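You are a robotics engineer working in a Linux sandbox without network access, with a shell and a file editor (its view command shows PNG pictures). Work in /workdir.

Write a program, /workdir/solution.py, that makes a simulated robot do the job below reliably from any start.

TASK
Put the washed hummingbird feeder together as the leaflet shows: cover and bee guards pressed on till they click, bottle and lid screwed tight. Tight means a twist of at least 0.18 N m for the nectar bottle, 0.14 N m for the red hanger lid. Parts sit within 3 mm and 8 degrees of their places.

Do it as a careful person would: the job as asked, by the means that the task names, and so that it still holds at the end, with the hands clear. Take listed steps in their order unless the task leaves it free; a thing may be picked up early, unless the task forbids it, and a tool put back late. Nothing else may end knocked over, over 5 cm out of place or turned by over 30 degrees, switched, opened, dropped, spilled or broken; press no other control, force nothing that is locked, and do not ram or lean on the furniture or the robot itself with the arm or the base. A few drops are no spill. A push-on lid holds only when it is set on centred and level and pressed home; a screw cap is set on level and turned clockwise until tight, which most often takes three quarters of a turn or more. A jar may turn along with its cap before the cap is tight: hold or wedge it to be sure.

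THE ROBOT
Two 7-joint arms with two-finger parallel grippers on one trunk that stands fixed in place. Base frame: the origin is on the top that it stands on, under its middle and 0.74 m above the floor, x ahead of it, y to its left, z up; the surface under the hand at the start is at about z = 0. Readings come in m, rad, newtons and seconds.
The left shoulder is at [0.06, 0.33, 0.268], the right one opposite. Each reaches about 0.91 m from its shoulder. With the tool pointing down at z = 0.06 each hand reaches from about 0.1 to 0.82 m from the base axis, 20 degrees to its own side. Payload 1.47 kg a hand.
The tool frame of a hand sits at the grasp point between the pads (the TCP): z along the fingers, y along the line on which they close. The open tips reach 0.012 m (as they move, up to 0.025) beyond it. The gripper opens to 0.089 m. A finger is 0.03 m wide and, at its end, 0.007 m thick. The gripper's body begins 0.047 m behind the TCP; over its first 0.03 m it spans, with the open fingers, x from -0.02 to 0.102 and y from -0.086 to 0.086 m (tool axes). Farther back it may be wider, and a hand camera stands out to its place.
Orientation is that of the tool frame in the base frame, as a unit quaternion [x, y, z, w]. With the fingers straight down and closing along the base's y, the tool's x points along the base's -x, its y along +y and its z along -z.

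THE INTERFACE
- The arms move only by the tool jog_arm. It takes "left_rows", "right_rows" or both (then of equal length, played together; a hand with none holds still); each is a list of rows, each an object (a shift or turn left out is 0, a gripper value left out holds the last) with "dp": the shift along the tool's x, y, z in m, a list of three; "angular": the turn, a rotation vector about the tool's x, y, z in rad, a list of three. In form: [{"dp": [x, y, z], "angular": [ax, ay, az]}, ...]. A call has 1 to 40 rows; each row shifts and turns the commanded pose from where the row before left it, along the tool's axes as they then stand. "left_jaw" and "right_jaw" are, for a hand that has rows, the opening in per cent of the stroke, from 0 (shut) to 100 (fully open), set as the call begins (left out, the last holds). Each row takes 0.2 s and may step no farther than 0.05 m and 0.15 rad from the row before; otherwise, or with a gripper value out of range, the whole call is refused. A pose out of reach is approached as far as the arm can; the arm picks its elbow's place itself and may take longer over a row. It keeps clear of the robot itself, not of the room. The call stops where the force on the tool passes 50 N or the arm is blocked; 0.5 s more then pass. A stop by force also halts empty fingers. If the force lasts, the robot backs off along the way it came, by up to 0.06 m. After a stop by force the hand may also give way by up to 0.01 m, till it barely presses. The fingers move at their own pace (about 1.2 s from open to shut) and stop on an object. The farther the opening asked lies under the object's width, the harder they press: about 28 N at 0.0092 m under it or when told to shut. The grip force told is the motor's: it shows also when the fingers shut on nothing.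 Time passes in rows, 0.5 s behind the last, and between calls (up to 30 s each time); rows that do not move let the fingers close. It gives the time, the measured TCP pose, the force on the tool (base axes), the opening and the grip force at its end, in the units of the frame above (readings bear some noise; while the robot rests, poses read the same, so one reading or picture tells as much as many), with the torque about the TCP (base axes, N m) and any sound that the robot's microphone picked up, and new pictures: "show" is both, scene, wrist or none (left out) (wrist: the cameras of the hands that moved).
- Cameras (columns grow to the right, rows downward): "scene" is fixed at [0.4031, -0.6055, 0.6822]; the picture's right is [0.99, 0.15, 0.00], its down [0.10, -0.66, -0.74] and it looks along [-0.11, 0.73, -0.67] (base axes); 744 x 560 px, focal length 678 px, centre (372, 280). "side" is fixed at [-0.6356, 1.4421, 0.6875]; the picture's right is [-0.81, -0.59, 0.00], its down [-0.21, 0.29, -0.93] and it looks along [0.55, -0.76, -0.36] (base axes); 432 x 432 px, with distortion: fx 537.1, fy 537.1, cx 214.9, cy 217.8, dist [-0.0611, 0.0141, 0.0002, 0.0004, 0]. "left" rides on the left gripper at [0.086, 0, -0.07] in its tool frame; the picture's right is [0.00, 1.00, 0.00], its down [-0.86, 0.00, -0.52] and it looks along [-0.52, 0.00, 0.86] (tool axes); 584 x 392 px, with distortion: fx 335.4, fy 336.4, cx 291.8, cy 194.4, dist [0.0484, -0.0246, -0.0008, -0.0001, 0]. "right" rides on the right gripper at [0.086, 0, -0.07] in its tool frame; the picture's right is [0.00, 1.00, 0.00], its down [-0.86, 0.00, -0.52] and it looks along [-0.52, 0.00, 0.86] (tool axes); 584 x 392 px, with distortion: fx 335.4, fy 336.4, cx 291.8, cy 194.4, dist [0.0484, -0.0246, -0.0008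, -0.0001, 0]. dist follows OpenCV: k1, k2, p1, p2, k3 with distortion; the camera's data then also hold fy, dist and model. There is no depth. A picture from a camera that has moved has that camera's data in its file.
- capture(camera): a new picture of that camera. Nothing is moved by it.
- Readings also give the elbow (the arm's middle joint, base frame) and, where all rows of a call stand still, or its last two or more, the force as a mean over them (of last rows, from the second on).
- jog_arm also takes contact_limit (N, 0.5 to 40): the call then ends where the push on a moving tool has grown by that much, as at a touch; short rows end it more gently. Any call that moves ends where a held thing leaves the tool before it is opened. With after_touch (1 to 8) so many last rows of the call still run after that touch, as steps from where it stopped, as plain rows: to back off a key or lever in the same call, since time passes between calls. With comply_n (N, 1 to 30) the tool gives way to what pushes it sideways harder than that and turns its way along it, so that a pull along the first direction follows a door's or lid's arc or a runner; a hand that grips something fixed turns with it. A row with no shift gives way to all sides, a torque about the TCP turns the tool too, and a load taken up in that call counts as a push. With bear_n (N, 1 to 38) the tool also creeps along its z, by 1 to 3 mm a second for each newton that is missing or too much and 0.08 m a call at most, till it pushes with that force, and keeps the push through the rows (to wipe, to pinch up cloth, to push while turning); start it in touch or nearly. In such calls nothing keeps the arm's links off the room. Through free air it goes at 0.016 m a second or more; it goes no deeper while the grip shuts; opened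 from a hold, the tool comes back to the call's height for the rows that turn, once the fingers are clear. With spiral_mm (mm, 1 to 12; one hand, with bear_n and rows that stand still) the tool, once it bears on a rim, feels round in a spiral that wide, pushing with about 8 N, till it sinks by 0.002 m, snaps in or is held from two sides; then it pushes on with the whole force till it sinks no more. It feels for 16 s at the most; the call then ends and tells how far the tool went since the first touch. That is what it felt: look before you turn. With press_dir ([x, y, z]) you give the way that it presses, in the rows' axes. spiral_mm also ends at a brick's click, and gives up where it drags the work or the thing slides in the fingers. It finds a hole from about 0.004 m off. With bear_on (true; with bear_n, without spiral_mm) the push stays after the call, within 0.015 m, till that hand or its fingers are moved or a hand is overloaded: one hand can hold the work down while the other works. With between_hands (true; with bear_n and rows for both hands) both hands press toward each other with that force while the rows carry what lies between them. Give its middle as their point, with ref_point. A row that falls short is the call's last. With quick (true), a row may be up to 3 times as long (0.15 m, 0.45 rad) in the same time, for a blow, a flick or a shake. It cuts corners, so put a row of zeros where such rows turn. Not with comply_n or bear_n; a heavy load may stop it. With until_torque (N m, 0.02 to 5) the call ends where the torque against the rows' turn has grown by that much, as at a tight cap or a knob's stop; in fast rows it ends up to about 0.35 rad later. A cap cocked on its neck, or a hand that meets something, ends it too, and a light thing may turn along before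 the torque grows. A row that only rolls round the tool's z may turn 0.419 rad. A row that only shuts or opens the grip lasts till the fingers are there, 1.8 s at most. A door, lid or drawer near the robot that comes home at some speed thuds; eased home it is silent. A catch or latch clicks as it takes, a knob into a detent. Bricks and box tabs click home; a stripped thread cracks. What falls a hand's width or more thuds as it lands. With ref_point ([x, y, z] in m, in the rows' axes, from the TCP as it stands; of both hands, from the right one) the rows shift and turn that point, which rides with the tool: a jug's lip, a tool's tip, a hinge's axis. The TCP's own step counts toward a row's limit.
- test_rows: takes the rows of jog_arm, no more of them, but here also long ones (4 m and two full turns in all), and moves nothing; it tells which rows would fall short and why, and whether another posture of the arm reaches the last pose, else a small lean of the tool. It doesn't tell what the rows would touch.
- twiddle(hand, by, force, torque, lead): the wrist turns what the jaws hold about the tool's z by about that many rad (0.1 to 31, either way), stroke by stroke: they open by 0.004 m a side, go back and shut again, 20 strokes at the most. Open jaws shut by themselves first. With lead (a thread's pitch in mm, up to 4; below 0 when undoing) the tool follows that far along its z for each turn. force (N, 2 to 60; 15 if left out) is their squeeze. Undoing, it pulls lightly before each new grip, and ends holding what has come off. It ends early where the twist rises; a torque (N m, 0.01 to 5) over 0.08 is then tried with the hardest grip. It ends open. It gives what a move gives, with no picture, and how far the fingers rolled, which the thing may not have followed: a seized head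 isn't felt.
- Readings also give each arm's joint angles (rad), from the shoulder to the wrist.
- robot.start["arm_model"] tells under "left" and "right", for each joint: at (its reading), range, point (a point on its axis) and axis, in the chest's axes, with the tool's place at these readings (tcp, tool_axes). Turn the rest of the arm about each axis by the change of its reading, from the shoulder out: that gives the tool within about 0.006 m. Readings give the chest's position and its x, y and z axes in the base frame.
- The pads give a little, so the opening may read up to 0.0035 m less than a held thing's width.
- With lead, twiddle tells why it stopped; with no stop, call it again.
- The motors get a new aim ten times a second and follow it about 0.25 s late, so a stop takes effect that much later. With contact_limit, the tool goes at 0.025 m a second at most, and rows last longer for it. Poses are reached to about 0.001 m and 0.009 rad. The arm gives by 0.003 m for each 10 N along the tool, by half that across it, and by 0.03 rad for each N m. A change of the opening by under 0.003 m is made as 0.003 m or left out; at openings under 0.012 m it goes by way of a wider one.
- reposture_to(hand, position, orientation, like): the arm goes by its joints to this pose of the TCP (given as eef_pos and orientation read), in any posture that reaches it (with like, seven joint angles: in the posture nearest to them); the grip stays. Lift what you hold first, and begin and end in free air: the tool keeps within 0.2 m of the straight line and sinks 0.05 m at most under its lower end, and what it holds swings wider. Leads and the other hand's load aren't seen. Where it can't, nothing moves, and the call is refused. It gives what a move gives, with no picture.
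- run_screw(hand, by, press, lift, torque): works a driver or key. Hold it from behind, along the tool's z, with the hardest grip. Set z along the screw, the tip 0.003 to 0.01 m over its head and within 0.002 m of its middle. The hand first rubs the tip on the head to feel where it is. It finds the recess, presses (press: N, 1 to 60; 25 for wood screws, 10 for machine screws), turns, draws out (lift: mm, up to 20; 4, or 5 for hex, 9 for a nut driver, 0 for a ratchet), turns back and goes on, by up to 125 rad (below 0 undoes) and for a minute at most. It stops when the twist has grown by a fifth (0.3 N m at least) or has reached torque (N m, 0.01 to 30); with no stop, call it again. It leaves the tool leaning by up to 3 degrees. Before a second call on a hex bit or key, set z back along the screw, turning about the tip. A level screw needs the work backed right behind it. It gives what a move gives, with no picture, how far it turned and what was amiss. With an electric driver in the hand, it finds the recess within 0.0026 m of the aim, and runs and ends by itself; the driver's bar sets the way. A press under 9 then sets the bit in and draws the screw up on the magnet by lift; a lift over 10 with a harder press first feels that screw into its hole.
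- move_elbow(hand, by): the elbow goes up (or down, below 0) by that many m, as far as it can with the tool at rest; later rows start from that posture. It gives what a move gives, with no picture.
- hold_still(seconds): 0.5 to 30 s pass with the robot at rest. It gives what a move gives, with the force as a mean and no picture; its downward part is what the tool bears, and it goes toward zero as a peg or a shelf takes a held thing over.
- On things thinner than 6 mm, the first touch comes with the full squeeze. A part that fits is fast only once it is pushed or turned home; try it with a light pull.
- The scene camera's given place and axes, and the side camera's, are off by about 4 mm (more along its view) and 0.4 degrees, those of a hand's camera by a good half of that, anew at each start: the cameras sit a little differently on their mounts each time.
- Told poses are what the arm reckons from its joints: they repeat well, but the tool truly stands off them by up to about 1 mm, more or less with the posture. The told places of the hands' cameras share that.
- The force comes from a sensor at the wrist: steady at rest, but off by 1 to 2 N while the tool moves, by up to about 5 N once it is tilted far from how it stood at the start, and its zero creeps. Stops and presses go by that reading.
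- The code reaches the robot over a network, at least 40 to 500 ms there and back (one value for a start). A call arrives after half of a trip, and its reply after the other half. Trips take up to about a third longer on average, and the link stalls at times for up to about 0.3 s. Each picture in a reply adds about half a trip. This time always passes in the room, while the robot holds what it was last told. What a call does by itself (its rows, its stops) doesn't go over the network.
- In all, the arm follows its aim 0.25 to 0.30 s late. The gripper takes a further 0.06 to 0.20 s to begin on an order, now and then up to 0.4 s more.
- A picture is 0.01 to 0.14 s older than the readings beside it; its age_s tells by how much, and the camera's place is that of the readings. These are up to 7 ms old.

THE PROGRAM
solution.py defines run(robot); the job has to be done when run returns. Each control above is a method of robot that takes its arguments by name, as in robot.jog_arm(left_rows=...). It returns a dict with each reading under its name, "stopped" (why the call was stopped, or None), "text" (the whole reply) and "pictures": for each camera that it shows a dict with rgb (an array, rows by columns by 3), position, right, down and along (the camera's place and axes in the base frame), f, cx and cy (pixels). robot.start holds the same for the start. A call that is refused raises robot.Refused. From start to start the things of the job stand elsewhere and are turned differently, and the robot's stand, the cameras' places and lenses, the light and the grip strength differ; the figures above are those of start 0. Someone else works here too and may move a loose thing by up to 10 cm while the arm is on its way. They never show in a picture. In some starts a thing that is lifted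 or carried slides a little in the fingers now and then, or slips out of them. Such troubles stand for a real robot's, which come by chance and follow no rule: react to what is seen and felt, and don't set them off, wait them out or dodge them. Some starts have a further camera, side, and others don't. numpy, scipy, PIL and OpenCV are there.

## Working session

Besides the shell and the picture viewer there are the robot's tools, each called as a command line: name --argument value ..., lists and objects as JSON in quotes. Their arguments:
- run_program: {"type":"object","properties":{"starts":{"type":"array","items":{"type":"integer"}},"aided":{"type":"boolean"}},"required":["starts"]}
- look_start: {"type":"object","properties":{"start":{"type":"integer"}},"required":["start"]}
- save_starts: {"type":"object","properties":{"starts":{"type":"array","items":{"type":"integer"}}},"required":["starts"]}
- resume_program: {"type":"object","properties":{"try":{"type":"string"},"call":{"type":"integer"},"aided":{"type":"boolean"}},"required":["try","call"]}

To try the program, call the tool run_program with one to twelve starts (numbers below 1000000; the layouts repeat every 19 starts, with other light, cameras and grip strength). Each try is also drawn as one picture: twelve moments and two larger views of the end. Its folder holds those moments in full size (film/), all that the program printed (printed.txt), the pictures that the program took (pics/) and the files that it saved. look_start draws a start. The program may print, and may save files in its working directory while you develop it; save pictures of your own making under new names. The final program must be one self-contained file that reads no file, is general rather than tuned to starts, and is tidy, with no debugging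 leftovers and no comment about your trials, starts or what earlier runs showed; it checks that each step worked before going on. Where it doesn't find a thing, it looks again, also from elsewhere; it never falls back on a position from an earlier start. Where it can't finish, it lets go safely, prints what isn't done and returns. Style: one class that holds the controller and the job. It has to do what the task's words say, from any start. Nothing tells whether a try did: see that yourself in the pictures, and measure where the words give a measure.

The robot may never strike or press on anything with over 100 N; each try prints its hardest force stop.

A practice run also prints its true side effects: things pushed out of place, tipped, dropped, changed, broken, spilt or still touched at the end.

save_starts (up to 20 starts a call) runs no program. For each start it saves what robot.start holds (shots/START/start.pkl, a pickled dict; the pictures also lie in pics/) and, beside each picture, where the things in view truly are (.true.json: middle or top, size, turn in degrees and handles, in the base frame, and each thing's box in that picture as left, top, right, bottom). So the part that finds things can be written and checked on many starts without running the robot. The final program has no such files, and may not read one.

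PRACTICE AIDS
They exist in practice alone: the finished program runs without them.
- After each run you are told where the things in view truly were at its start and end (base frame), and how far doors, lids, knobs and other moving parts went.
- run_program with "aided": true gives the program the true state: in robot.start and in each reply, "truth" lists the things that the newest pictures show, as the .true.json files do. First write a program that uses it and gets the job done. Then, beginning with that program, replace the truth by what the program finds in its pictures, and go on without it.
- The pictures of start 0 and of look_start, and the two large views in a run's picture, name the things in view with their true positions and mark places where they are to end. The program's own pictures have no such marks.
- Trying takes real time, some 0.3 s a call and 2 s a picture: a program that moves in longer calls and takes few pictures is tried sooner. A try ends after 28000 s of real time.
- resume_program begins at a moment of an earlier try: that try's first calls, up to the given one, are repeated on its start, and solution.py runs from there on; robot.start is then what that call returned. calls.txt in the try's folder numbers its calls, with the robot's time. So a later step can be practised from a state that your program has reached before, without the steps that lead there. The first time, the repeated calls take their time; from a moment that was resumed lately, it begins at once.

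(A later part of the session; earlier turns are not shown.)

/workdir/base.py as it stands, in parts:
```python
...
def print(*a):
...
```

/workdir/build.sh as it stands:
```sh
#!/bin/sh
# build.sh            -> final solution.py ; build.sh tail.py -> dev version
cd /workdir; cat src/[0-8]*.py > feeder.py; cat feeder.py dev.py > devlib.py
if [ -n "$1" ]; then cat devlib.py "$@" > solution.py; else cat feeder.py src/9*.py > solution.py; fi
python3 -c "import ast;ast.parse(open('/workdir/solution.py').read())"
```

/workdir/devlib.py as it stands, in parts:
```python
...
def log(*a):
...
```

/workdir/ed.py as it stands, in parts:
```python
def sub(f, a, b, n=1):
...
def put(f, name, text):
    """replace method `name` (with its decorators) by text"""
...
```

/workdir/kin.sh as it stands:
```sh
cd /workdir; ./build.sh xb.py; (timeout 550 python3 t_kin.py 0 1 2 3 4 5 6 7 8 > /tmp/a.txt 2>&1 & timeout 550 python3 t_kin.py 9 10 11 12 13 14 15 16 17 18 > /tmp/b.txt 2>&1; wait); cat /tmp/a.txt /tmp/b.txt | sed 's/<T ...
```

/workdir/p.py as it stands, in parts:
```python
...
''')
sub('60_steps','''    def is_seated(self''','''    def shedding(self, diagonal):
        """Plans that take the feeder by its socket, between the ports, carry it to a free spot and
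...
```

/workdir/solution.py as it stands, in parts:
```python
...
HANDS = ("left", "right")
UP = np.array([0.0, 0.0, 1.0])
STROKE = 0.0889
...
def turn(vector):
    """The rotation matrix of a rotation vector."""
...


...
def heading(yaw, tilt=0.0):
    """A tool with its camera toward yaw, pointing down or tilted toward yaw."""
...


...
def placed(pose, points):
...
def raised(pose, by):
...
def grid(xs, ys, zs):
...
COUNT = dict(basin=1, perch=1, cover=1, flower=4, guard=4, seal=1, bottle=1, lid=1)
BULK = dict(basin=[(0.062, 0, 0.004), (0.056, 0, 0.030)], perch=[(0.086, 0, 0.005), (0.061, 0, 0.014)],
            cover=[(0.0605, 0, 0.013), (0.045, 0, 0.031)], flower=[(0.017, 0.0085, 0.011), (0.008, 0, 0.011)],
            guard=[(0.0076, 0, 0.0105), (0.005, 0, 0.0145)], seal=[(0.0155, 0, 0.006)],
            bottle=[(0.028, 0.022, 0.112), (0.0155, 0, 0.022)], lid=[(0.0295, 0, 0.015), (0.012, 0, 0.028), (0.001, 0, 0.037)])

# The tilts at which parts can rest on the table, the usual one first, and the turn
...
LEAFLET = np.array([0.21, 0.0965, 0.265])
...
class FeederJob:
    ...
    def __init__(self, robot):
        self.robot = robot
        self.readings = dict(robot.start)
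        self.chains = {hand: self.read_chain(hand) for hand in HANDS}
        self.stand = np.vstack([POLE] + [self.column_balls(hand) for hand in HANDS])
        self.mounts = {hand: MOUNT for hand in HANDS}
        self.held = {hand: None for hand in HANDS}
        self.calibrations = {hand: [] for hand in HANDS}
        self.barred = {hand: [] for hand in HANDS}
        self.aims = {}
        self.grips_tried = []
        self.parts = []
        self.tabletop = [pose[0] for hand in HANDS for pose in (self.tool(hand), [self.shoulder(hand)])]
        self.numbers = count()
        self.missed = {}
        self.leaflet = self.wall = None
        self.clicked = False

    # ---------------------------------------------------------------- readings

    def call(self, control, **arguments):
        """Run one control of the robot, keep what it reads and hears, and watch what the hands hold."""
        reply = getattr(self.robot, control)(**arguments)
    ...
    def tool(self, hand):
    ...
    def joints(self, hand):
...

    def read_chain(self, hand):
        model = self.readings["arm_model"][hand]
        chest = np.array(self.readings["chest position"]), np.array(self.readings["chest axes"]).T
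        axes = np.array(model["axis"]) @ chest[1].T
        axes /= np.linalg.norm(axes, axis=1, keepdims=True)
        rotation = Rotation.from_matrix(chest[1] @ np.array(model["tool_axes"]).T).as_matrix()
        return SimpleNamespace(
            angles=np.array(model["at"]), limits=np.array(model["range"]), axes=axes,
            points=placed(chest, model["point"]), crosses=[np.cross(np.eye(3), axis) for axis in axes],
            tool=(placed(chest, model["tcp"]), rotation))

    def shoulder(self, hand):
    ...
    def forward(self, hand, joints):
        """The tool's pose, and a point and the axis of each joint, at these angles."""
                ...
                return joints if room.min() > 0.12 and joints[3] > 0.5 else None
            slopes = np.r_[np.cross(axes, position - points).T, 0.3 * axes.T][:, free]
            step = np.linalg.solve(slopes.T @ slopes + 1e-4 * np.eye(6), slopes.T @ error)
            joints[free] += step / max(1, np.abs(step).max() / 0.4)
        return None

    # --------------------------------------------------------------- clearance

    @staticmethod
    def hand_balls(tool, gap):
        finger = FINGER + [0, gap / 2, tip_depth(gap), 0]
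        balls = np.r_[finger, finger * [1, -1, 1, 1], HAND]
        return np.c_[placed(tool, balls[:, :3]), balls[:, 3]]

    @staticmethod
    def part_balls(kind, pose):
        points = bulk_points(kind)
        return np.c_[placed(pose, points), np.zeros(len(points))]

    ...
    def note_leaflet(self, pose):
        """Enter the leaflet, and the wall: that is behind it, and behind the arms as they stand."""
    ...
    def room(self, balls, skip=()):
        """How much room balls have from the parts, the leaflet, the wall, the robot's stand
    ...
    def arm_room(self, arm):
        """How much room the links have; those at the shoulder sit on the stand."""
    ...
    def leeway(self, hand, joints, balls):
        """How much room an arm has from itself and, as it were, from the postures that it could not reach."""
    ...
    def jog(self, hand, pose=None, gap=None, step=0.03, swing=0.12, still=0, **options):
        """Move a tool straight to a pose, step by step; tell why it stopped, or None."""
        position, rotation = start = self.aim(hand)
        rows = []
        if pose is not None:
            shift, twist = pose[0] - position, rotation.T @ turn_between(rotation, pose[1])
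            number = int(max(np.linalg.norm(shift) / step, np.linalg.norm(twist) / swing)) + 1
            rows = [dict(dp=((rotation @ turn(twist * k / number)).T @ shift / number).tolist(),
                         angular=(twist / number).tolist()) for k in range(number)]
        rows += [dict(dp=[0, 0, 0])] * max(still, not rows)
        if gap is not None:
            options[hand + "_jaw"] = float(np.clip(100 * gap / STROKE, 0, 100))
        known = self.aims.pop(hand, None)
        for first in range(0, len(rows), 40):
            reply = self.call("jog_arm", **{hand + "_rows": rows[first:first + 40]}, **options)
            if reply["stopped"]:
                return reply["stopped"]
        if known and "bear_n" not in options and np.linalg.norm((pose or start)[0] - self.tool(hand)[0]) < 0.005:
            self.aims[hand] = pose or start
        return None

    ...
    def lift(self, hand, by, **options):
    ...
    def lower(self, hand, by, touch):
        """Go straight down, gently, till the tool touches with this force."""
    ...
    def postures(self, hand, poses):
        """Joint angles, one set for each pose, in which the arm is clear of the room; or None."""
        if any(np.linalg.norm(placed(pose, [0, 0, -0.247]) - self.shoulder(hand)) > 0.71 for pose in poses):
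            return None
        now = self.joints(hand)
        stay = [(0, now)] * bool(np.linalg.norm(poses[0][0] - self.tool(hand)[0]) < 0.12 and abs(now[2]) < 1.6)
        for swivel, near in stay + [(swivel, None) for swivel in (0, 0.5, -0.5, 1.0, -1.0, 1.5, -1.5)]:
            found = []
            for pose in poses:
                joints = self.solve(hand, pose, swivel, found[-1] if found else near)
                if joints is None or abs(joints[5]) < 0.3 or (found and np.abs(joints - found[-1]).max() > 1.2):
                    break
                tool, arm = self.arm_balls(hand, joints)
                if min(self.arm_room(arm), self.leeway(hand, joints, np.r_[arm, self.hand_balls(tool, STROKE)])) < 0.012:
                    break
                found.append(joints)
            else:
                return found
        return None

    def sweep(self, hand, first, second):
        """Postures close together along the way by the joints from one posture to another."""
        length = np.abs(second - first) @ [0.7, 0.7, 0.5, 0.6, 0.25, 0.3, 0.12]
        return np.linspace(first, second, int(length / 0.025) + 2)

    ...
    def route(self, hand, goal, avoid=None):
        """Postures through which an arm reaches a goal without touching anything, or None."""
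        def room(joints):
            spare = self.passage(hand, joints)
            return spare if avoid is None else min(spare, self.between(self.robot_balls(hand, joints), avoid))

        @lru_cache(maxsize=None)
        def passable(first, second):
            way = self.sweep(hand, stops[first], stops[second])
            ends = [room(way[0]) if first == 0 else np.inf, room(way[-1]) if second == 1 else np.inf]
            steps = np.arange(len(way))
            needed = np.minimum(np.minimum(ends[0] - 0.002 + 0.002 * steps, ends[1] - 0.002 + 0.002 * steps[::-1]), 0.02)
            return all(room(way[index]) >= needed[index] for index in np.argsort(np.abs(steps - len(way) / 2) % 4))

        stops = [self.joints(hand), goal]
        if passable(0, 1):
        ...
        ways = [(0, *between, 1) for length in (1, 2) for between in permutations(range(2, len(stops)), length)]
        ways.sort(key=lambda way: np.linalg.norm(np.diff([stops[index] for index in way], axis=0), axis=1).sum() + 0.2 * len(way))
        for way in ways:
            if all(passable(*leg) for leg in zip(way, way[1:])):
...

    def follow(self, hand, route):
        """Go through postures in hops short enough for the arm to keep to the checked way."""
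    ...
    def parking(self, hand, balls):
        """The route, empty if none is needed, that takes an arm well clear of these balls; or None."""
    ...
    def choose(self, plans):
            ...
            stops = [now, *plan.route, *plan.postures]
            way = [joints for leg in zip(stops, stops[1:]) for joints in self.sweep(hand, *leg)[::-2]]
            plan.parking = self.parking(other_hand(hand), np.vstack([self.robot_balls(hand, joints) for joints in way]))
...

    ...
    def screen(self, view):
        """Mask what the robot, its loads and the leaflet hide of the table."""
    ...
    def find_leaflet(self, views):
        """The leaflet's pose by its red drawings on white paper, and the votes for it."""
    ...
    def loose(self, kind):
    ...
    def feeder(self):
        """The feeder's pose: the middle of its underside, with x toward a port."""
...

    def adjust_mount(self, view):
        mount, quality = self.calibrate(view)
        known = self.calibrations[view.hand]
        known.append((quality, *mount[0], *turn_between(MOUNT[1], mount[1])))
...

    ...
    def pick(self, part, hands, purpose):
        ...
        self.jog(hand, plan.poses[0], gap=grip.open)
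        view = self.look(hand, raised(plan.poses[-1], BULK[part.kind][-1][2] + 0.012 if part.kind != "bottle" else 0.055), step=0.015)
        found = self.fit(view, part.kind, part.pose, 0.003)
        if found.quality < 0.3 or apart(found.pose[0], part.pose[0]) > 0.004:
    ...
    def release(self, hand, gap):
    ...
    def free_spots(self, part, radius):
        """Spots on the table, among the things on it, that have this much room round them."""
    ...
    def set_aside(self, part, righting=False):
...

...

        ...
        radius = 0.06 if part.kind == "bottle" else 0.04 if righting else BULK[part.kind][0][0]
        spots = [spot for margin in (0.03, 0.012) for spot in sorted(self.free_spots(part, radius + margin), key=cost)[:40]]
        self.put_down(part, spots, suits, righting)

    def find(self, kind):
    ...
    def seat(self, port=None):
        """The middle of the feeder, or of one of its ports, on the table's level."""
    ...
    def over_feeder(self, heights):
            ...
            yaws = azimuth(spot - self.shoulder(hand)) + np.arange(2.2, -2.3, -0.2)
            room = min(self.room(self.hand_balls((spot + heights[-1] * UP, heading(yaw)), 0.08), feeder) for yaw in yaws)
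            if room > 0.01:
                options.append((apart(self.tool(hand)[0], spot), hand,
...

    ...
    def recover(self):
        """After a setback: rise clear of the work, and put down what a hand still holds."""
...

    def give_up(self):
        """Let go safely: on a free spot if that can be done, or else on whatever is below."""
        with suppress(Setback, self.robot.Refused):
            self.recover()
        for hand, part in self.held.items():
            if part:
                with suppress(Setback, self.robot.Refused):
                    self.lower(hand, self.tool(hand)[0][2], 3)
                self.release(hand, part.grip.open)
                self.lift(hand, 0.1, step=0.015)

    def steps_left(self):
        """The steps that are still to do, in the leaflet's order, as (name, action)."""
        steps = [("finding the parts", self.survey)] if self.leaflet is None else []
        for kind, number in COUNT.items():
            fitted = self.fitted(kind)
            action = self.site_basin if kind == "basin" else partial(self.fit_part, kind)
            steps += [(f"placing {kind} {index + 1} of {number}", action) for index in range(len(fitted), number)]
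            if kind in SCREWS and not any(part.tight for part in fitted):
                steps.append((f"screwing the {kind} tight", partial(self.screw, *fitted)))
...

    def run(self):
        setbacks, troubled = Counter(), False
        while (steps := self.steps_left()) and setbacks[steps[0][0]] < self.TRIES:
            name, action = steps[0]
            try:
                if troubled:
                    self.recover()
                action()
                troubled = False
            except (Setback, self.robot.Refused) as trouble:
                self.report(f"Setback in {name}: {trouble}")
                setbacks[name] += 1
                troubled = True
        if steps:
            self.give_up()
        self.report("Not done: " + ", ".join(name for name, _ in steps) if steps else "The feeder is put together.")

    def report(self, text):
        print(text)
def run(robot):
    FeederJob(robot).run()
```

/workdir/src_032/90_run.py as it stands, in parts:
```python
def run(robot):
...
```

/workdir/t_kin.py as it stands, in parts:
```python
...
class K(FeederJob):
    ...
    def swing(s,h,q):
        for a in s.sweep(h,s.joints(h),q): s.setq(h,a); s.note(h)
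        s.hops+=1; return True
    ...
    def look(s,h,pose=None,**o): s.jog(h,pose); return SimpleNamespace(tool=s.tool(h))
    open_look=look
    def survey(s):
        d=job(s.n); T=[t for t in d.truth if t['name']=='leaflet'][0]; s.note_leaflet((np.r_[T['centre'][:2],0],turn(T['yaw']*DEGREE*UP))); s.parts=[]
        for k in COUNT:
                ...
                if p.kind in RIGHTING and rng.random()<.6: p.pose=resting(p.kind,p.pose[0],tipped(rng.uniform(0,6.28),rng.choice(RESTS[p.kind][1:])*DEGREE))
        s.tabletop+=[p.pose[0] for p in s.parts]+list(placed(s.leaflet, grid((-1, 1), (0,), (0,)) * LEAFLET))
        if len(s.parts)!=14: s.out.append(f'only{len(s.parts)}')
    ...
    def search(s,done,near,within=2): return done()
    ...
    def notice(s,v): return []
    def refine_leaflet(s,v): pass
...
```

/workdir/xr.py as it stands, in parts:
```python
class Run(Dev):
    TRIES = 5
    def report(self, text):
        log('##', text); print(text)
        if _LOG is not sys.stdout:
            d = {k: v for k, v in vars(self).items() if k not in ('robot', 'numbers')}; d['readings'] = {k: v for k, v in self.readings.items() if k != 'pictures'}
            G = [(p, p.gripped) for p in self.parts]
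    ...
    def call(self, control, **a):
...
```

```bash
cd /workdir && python3 - <<'EOF'
from ed import *
sub('00_head','''            bottle=[(0.028, 0.022, 0.112), (0.0155, 0, 0.022)], lid=[(0.0295, 0, 0.015), (0.012, 0, 0.028), (0.001, 0, 0.037)])''',
'''            bottle=[(0.028, 0.022, 0.112), (0.0155, 0, 0.022)],
            lid=[(0.0295, 0, 0.015), (0.012, 0, 0.028), (0.001, 0, 0.037)])''')
sub('00_head','''        self.tabletop = [pose[0] for hand in HANDS for pose in (self.tool(hand), [self.shoulder(hand)])]
''','''        self.tabletop = []
''')
sub('00_head','''        self.clicked = False

''','''        self.clicked = False
        pictures = robot.start["pictures"]
        self.first_views = {name: self.view(pictures[name], name if name in HANDS else None)
                            for name in ("side", "scene", *HANDS) if name in pictures}

''')
sub('10_arm','''    def read_chain(self, hand):
''','''    def read_chain(self, hand):
        """An arm's joints and tool in the base frame, as they stand at the start."""
''')
sub('20_move','''                if min(self.arm_room(arm), self.leeway(hand, joints, np.r_[arm, self.hand_balls(tool, STROKE)])) < 0.012:''',
'''                own = np.r_[arm, self.hand_balls(tool, STROKE)]
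                if min(self.arm_room(arm), self.leeway(hand, joints, own)) < 0.012:''')
sub('20_move','''            needed = np.minimum(np.minimum(ends[0] - 0.002 + 0.002 * steps, ends[1] - 0.002 + 0.002 * steps[::-1]), 0.02)
''','''            needed = np.minimum(ends[0] + 0.002 * (steps - 1), ends[1] + 0.002 * (steps[::-1] - 1)).clip(max=0.02)
''')
sub('20_move','''        ways.sort(key=lambda way: np.linalg.norm(np.diff([stops[index] for index in way], axis=0), axis=1).sum() + 0.2 * len(way))
''','''        ways.sort(key=lambda way: sum(np.linalg.norm(stops[a] - stops[b]) + 0.2 for a, b in zip(way, way[1:])))
''')
sub('20_move','''    def sweep(self, hand, first, second):''','''    @staticmethod
    def sweep(first, second):''')
sub('20_move','self.sweep(hand, stops[first]','self.sweep(stops[first]')
sub('20_move','self.sweep(hand, *leg)','self.sweep(*leg)')
sub('40_find','''    def adjust_mount(self, view):
''','''    def adjust_mount(self, view):
        """Work out anew how a camera sits on its hand, from this picture and the best earlier ones."""
''')
put('40_find','survey','''    def orient(self):
        """Find the leaflet, which stands at the back of the work place; if it does not show well, look round."""
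        for hand in HANDS:
            self.adjust_mount(self.first_views[hand])
        views = [self.screen(view) for view in self.first_views.values()]
        pose, votes = self.find_leaflet(views)
        for hand in HANDS * 3:
            if votes > 9.5:
                break
            (position, rotation), joints = self.tool(hand), self.joints(hand)
            roll = turn(-1.3 * np.sign(joints[6]) * self.forward(hand, joints)[2][6])
            views.append(self.screen(self.look(hand, (np.r_[position[:2], 0.38], roll @ rotation))))
            pose, votes = self.find_leaflet(views)
        self.note_leaflet(pose)
        for view in views:
            self.refine_leaflet(view)
        for view in views["side" in self.first_views:]:
            self.notice(view)

    def survey(self):
        """Find the parts; where they lie tells how far the table reaches."""
        if self.search(lambda: not any(map(self.lacks, COUNT)), self.leaflet[0] / 2):
            self.parts = [part for kind, number in COUNT.items() for part in sorted(
                filter(self.sure, self.loose(kind)), key=lambda part: -part.trust)[:number]]
        self.tabletop = [*(part.pose[0] for part in filter(self.sure, self.parts)),
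                         *placed(self.leaflet, grid((-1, 1), (0,), (0,)) * LEAFLET),
                         *(spot for hand in HANDS for spot in (self.shoulder(hand), self.first_views[hand].tool[0]))]
''')
sub('50_hold','''        view = self.look(hand, raised(plan.poses[-1], BULK[part.kind][-1][2] + 0.012 if part.kind != "bottle" else 0.055), step=0.015)
''','''        above = 0.055 if part.kind == "bottle" else BULK[part.kind][-1][2] + 0.012
        view = self.look(hand, raised(plan.poses[-1], above), step=0.015)
''')
sub('50_hold','''        spots = [spot for margin in (0.03, 0.012) for spot in sorted(self.free_spots(part, radius + margin), key=cost)[:40]]
''','''        spots = [spot for margin in (0.03, 0.012)
                 for spot in sorted(self.free_spots(part, radius + margin), key=cost)[:40]]
''')
sub('60_steps','''            room = min(self.room(self.hand_balls((spot + heights[-1] * UP, heading(yaw)), 0.08), feeder) for yaw in yaws)
            if room > 0.01:''','''            turning = [self.hand_balls((spot + heights[-1] * UP, heading(yaw)), 0.08) for yaw in yaws]
            if self.room(np.vstack(turning), feeder) > 0.01:''')
sub('60_steps','''        self.aims.pop(hand, None)
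        return self.call("jog_arm", **{hand + "_rows": [dict(angular=[0, 0, angle / number])] * number}, **options)["stopped"]''',
'''        options[hand + "_rows"] = [dict(angular=[0, 0, angle / number])] * number
        self.aims.pop(hand, None)
        return self.call("jog_arm", **options)["stopped"]''')
put('60_steps','give_up','''    def give_up(self):
        """Let go safely: on a free spot if that can be done, or else on whatever is below."""
        with suppress(Exception):
            self.recover()
        for hand, part in self.held.items():
            if part:
                with suppress(Setback, self.robot.Refused):
                    self.lower(hand, self.tool(hand)[0][2], 3)
                with suppress(Setback, self.robot.Refused):
                    if self.held[hand]:
                        self.release(hand, part.grip.open)
                    self.lift(hand, 0.1, step=0.015)

    def withdraw(self):
        """Take the hands well clear of the finished feeder."""
        for hand in HANDS:
            with suppress(Setback, self.robot.Refused):
                self.follow(hand, self.parking(hand, np.array([[*self.seat()[:2], 0.1, 0.13]])) or [])
''')
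sub('60_steps','''        steps = [("finding the parts", self.survey)] if self.leaflet is None else []
''','''        steps = [("finding the leaflet", self.orient)] * (self.leaflet is None)
        steps += [("finding the parts", self.survey)] * (not self.tabletop)
''')
put('60_steps','run','''    def run(self):
        """Do the steps in their order; one that fails is tried again from the state that it left."""
        setbacks, troubled = Counter(), False
        while (steps := self.steps_left()) and setbacks[steps[0][0]] < self.TRIES:
            name, action = steps[0]
            try:
                if troubled:
                    self.recover()
                action()
                troubled = False
            except Exception as trouble:
                self.report(f"Setback in {name}: {trouble}")
                setbacks[name] += 1
                troubled = True
        if steps:
            self.give_up()
            self.report("Not done: " + ", ".join(name for name, _ in steps))
        else:
            self.withdraw()
            self.report("The feeder is put together.")
''')
sub('60_steps','''    def report(self, text):
        print(text)''','''    @staticmethod
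    def report(text):
        print(text)''')
s=open('src/90_run.py').read(); open('src/90_run.py','w').write('\n\n'+s.lstrip())
s=open('xr.py').read()
s=s.replace("        log('##', text); print(text)\n","        log('##', text); print(text)\n        if sys.exc_info()[0] and not isinstance(sys.exc_info()[1], (Setback, self.robot.Refused)): log(traceback.format_exc()); print('BUG')\n")
s=s.replace("if k not in ('robot', 'numbers')","if k not in ('robot', 'numbers', 'first_views')")
open('xr.py','w').write(s)
s=open('t_kin.py').read()
s=s.replace("s.sweep(h,s.joints(h),q)","s.sweep(s.joints(h),q)").replace("    def survey(s):\n","    def survey(s): pass\n    def orient(s):\n").replace("        s.tabletop+=[p.pose[0]","        s.tabletop+=[x for h in HANDS for x in (s.shoulder(h),s.tool(h)[0])]+[p.pose[0]")
open('t_kin.py','w').write(s)
EOF
./build.sh && tail -12 solution.py && awk 'length>120' solution.py | wc -l && grep -n -B2 -A1 '# -------' solution.py | grep -v '^--' | awk 'NR%4==1||NR%4==2' | cut -c1-80 | head -30
```

```text
            except (Setback, self.robot.Refused) as trouble:
                self.report(f"Setback in {name}: {trouble}")
                setbacks[name] += 1
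                troubled = True
        if steps:
            self.give_up()
        self.report("Not done: " + ", ".join(name for name, _ in steps) if steps else "The feeder is put together.")

    def report(self, text):
        print(text)
def run(robot):
    FeederJob(robot).run()
8
307-        self.clicked = False
308-
336-        return -self.readings[hand + "_contact_force"][2]
337-
386-        return None
387-
477-        balls = self.robot_balls(hand, joints)
478-        return min(self.arm_room(balls), (balls[:, 2] - balls[:, 3]).min(), 
541-        return self.lift(hand, -by, step=0.002, contact_limit=touch)
542-
672-        self.follow(other_hand(plan.hand), plan.parking)
673-        self.follow(plan.hand, plan.route)
744-        return inside & (self.sample(view.hidden, pixels) == 0)
745-
902-                               error=np.abs(placed(pose, tops[list(marks)]) 
903-
1202-        self.tabletop += [part.pose[0] for part in filter(self.sure, self.p
1203-        self.tabletop += list(placed(self.leaflet, grid((-1, 1), (0,), (0,)
1470-                raise Setback(f"the {kind} is out of reach")
1471-        raise Setback(f"there is no room to grip the {kind}")
1815-            raise Setback(f"the {part.kind} has not become tight")
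1816-Traceback (most recent call last):
  File "<stdin>", line 5, in <module>
  File "/workdir/ed.py", line 2, in sub
    s=open('/workdir/src/'+f.replace('.py','')+'.py').read(); assert s.count(a)>=1, (f,a); open('/workdir/src/'+f.replace('.py','')+'.py','w').write(s.replace(a,b) if n==0 else s.replace(a,b,n))
                                                                     ^^^^^^^^^^^^^
AssertionError: ('00_head', '        self.tabletop = [pose[0] for hand in HANDS for pose in (self.tool(hand), [self.shoulder(hand)])]\n')
```

```bash
cd /workdir && cat ed.py | cut -c1-260 && python3 - <<'EOF'
from ed import *
sub('10_arm','''        self.tabletop = [pose[0] for hand in HANDS for pose in (self.tool(hand), [self.shoulder(hand)])]
''','''        self.tabletop = []
''')
sub('10_arm','''        self.leaflet = self.wall = None
        self.clicked = False
''','''        self.leaflet = self.wall = None
        self.clicked = False
        pictures = robot.start["pictures"]
        self.first_views = {name: self.view(pictures[name], name if name in HANDS else None)
                            for name in ("side", "scene", *HANDS) if name in pictures}
''')
sub('10_arm','''    def read_chain(self, hand):
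''','''    def read_chain(self, hand):
        """An arm's joints and tool in the base frame, as they stand at the start."""
''')
sub('20_move','''                if min(self.arm_room(arm), self.leeway(hand, joints, np.r_[arm, self.hand_balls(tool, STROKE)])) < 0.012:''',
'''                own = np.r_[arm, self.hand_balls(tool, STROKE)]
                if min(self.arm_room(arm), self.leeway(hand, joints, own)) < 0.012:''')
sub('20_move','''            needed = np.minimum(np.minimum(ends[0] - 0.002 + 0.002 * steps, ends[1] - 0.002 + 0.002 * steps[::-1]), 0.02)
''','''            needed = np.minimum(ends[0] + 0.002 * (steps - 1), ends[1] + 0.002 * (steps[::-1] - 1)).clip(max=0.02)
''')
sub('20_move','''        ways.sort(key=lambda way: np.linalg.norm(np.diff([stops[index] for index in way], axis=0), axis=1).sum() + 0.2 * len(way))
''','''        ways.sort(key=lambda way: sum(np.linalg.norm(stops[a] - stops[b]) + 0.2 for a, b in zip(way, way[1:])))
''')
sub('20_move','''    def sweep(self, hand, first, second):''','''    @staticmethod
    def sweep(first, second):''')
sub('20_move','self.sweep(hand, stops[first]','self.sweep(stops[first]')
sub('20_move','self.sweep(hand, *leg)','self.sweep(*leg)')
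sub('40_find','''    def adjust_mount(self, view):
''','''    def adjust_mount(self, view):
        """Work out anew how a camera sits on its hand, from this picture and the best earlier ones."""
''')
put('40_find','survey','''    def orient(self):
        """Find the leaflet, which stands at the back of the work place; if it does not show well, look round."""
        for hand in HANDS:
            self.adjust_mount(self.first_views[hand])
        views = [self.screen(view) for view in self.first_views.values()]
        pose, votes = self.find_leaflet(views)
        for hand in HANDS * 3:
            if votes > 9.5:
                break
            (position, rotation), joints = self.tool(hand), self.joints(hand)
            roll = turn(-1.3 * np.sign(joints[6]) * self.forward(hand, joints)[2][6])
            views.append(self.screen(self.look(hand, (np.r_[position[:2], 0.38], roll @ rotation))))
            pose, votes = self.find_leaflet(views)
        self.note_leaflet(pose)
        for view in views:
            self.refine_leaflet(view)
        for view in views["side" in self.first_views:]:
            self.notice(view)

    def survey(self):
        """Find the parts; where they lie tells how far the table reaches."""
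        if self.search(lambda: not any(map(self.lacks, COUNT)), self.leaflet[0] / 2):
            self.parts = [part for kind, number in COUNT.items() for part in sorted(
                filter(self.sure, self.loose(kind)), key=lambda part: -part.trust)[:number]]
        self.tabletop = [*(part.pose[0] for part in filter(self.sure, self.parts)),
                         *placed(self.leaflet, grid((-1, 1), (0,), (0,)) * LEAFLET),
                         *(spot for hand in HANDS for spot in (self.shoulder(hand), self.first_views[hand].tool[0]))]
''')
sub('50_hold','''        view = self.look(hand, raised(plan.poses[-1], BULK[part.kind][-1][2] + 0.012 if part.kind != "bottle" else 0.055), step=0.015)
''','''        above = 0.055 if part.kind == "bottle" else BULK[part.kind][-1][2] + 0.012
        view = self.look(hand, raised(plan.poses[-1], above), step=0.015)
''')
sub('50_hold','''        spots = [spot for margin in (0.03, 0.012) for spot in sorted(self.free_spots(part, radius + margin), key=cost)[:40]]
''','''        spots = [spot for margin in (0.03, 0.012)
                 for spot in sorted(self.free_spots(part, radius + margin), key=cost)[:40]]
''')
sub('60_steps','''            room = min(self.room(self.hand_balls((spot + heights[-1] * UP, heading(yaw)), 0.08), feeder) for yaw in yaws)
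            if room > 0.01:''','''            turning = [self.hand_balls((spot + heights[-1] * UP, heading(yaw)), 0.08) for yaw in yaws]
            if self.room(np.vstack(turning), feeder) > 0.01:''')
sub('60_steps','''        self.aims.pop(hand, None)
        return self.call("jog_arm", **{hand + "_rows": [dict(angular=[0, 0, angle / number])] * number}, **options)["stopped"]''',
'''        options[hand + "_rows"] = [dict(angular=[0, 0, angle / number])] * number
        self.aims.pop(hand, None)
        return self.call("jog_arm", **options)["stopped"]''')
put('60_steps','give_up','''    def give_up(self):
        """Let go safely: on a free spot if that can be done, or else on whatever is below."""
        with suppress(Exception):
            self.recover()
        for hand, part in self.held.items():
            if part:
                with suppress(Setback, self.robot.Refused):
                    self.lower(hand, self.tool(hand)[0][2], 3)
                    self.release(hand, part.grip.open)
                with suppress(Setback, self.robot.Refused):
                    self.lift(hand, 0.1, step=0.015)

    def withdraw(self):
        """Take the hands well clear of the finished feeder."""
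        for hand in HANDS:
            with suppress(Setback, self.robot.Refused):
                self.follow(hand, self.parking(hand, np.array([[*self.seat()[:2], 0.1, 0.13]])) or [])
''')
sub('60_steps','''        steps = [("finding the parts", self.survey)] if self.leaflet is None else []
''','''        steps = [("finding the leaflet", self.orient)] * (self.leaflet is None)
        steps += [("finding the parts", self.survey)] * (not self.tabletop)
''')
put('60_steps','run','''    def run(self):
        """Do the steps in their order; one that fails is tried again from the state that it left."""
        setbacks, troubled = Counter(), False
        while (steps := self.steps_left()) and setbacks[steps[0][0]] < self.TRIES:
            name, action = steps[0]
            try:
                if troubled:
                    self.recover()
                action()
                troubled = False
            except Exception as trouble:
                self.report(f"Setback in {name}: {trouble}")
                setbacks[name] += 1
                troubled = True
        if steps:
            self.give_up()
            self.report("Not done: " + ", ".join(name for name, _ in steps))
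        else:
            self.withdraw()
            self.report("The feeder is put together.")
''')
sub('60_steps','''    def report(self, text):
        print(text)''','''    @staticmethod
    def report(text):
        print(text)''')
import glob
for f in sorted(glob.glob('src/*.py')):
    s=open(f).read().strip('\n')+'\n'
    s+={'src/00_head.py':'\n\n','src/60_steps.py':'\n\n','src/90_run.py':''}.get(f,'\n'); open(f,'w').write(s)
s=open('xr.py').read()
s=s.replace("        log('##', text); print(text)\n","        log('##', text); print(text)\n        if sys.exc_info()[0] and not isinstance(sys.exc_info()[1], (Setback, self.robot.Refused)): log(traceback.format_exc()); print('BUG')\n")
s=s.replace("if k not in ('robot', 'numbers')","if k not in ('robot', 'numbers', 'first_views')")
open('xr.py','w').write(s)
s=open('t_kin.py').read()
s=s.replace("s.sweep(h,s.joints(h),q)","s.sweep(s.joints(h),q)").replace("    def survey(s):\n","    def survey(s): pass\n    def orient(s):\n").replace("        s.tabletop+=[p.pose[0]","        s.tabletop+=[x for h in HANDS for x in (s.shoulder(h),s.tool(h)[0])]+[p.pose[0]")
open('t_kin.py','w').write(s)
EOF
./build.sh && tail -12 solution.py && awk 'length>120' solution.py | wc -l; python3 - <<'EOF'
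import re
s=open('/workdir/solution.py').read()
print([repr(s[m.start()-12:m.end()+12]) for m in re.finditer(r'[^\n]\n    (# --|def |@)|\n\n\n    |\n\n\n\n',s) if '@static' not in s[m.start()-14:m.end()] and 'maxsize' not in s[m.start()-14:m.end()]])
EOF
sh kin.sh | cut -c1-60,150-400 | awk '{print $1,$4,$5,$6,$NF}' | tr '\n' ';'
```

```text
def sub(f, a, b, n=1):
    s=open('/workdir/src/'+f.replace('.py','')+'.py').read(); assert s.count(a)>=1, (f,a); open('/workdir/src/'+f.replace('.py','')+'.py','w').write(s.replace(a,b) if n==0 else s.replace(a,b,n))
def put(f, name, text):
    """replace method `name` (with its decorators) by text"""
    import re
    s=open('/workdir/src/'+f.replace('.py','')+'.py').read()
    m=re.search(r'(    @\w+\n)?    def '+name+r'\(.*?\n(?=\n    (def |@|# --)|\Z)', s, re.S); assert m,(f,name)
    open('/workdir/src/'+f.replace('.py','')+'.py','w').write(s[:m.start()]+text.strip('\n')+'\n'+s[m.end():] if text.strip() else s[:m.start()]+s[m.end()+1:])
            self.report("Not done: " + ", ".join(name for name, _ in steps))
        else:
            self.withdraw()
            self.report("The feeder is put together.")

    @staticmethod
    def report(text):
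        print(text)


def run(robot):
    FeederJob(robot).run()
0
[]
0 (0.008, 'leaf', 'flower') fl;1 (0.019, 'leaf', 'flower') flL;2 (-0.018, 'other', 'bottle') flL;3 (0.019, 'leaf', 'guard') flL;4 (0.017, 'leaf', 'guard') c;5 (0.012, 'leaf', 'flower') fl;6 (0.016, 'leaf', 'flower') f;7 (0.018, 'stand', 'bottle') f;8 (0.02, 'stand', 'lid') fl;9 (0.012, 'leaf', 'guard') fl;10 (0.034, 'leaf', 'flower') flL;11 (0.013, 'other', 'lid') flR;12 (0.011, 'other', 'guard') fl;13 (-0.003, 'other', 'flower') fl;14 (0.007, 'other', 'flower') flL;15 (0.0, 'leaf', '') f;16 (0.028, 'stand', 'seal') co;17 (0.014, 'leaf', 'flower') f;18 (0.005, 'stand', 'guard') flL;
```

```bash
cd /workdir && grep -c OK /tmp/a.txt /tmp/b.txt; grep -c "put together" /tmp/a.txt /tmp/b.txt; cp -r src src_033; ./build.sh xr.py
```

```text
/tmp/a.txt:0
/tmp/b.txt:0
/tmp/a.txt:9
/tmp/b.txt:10
```

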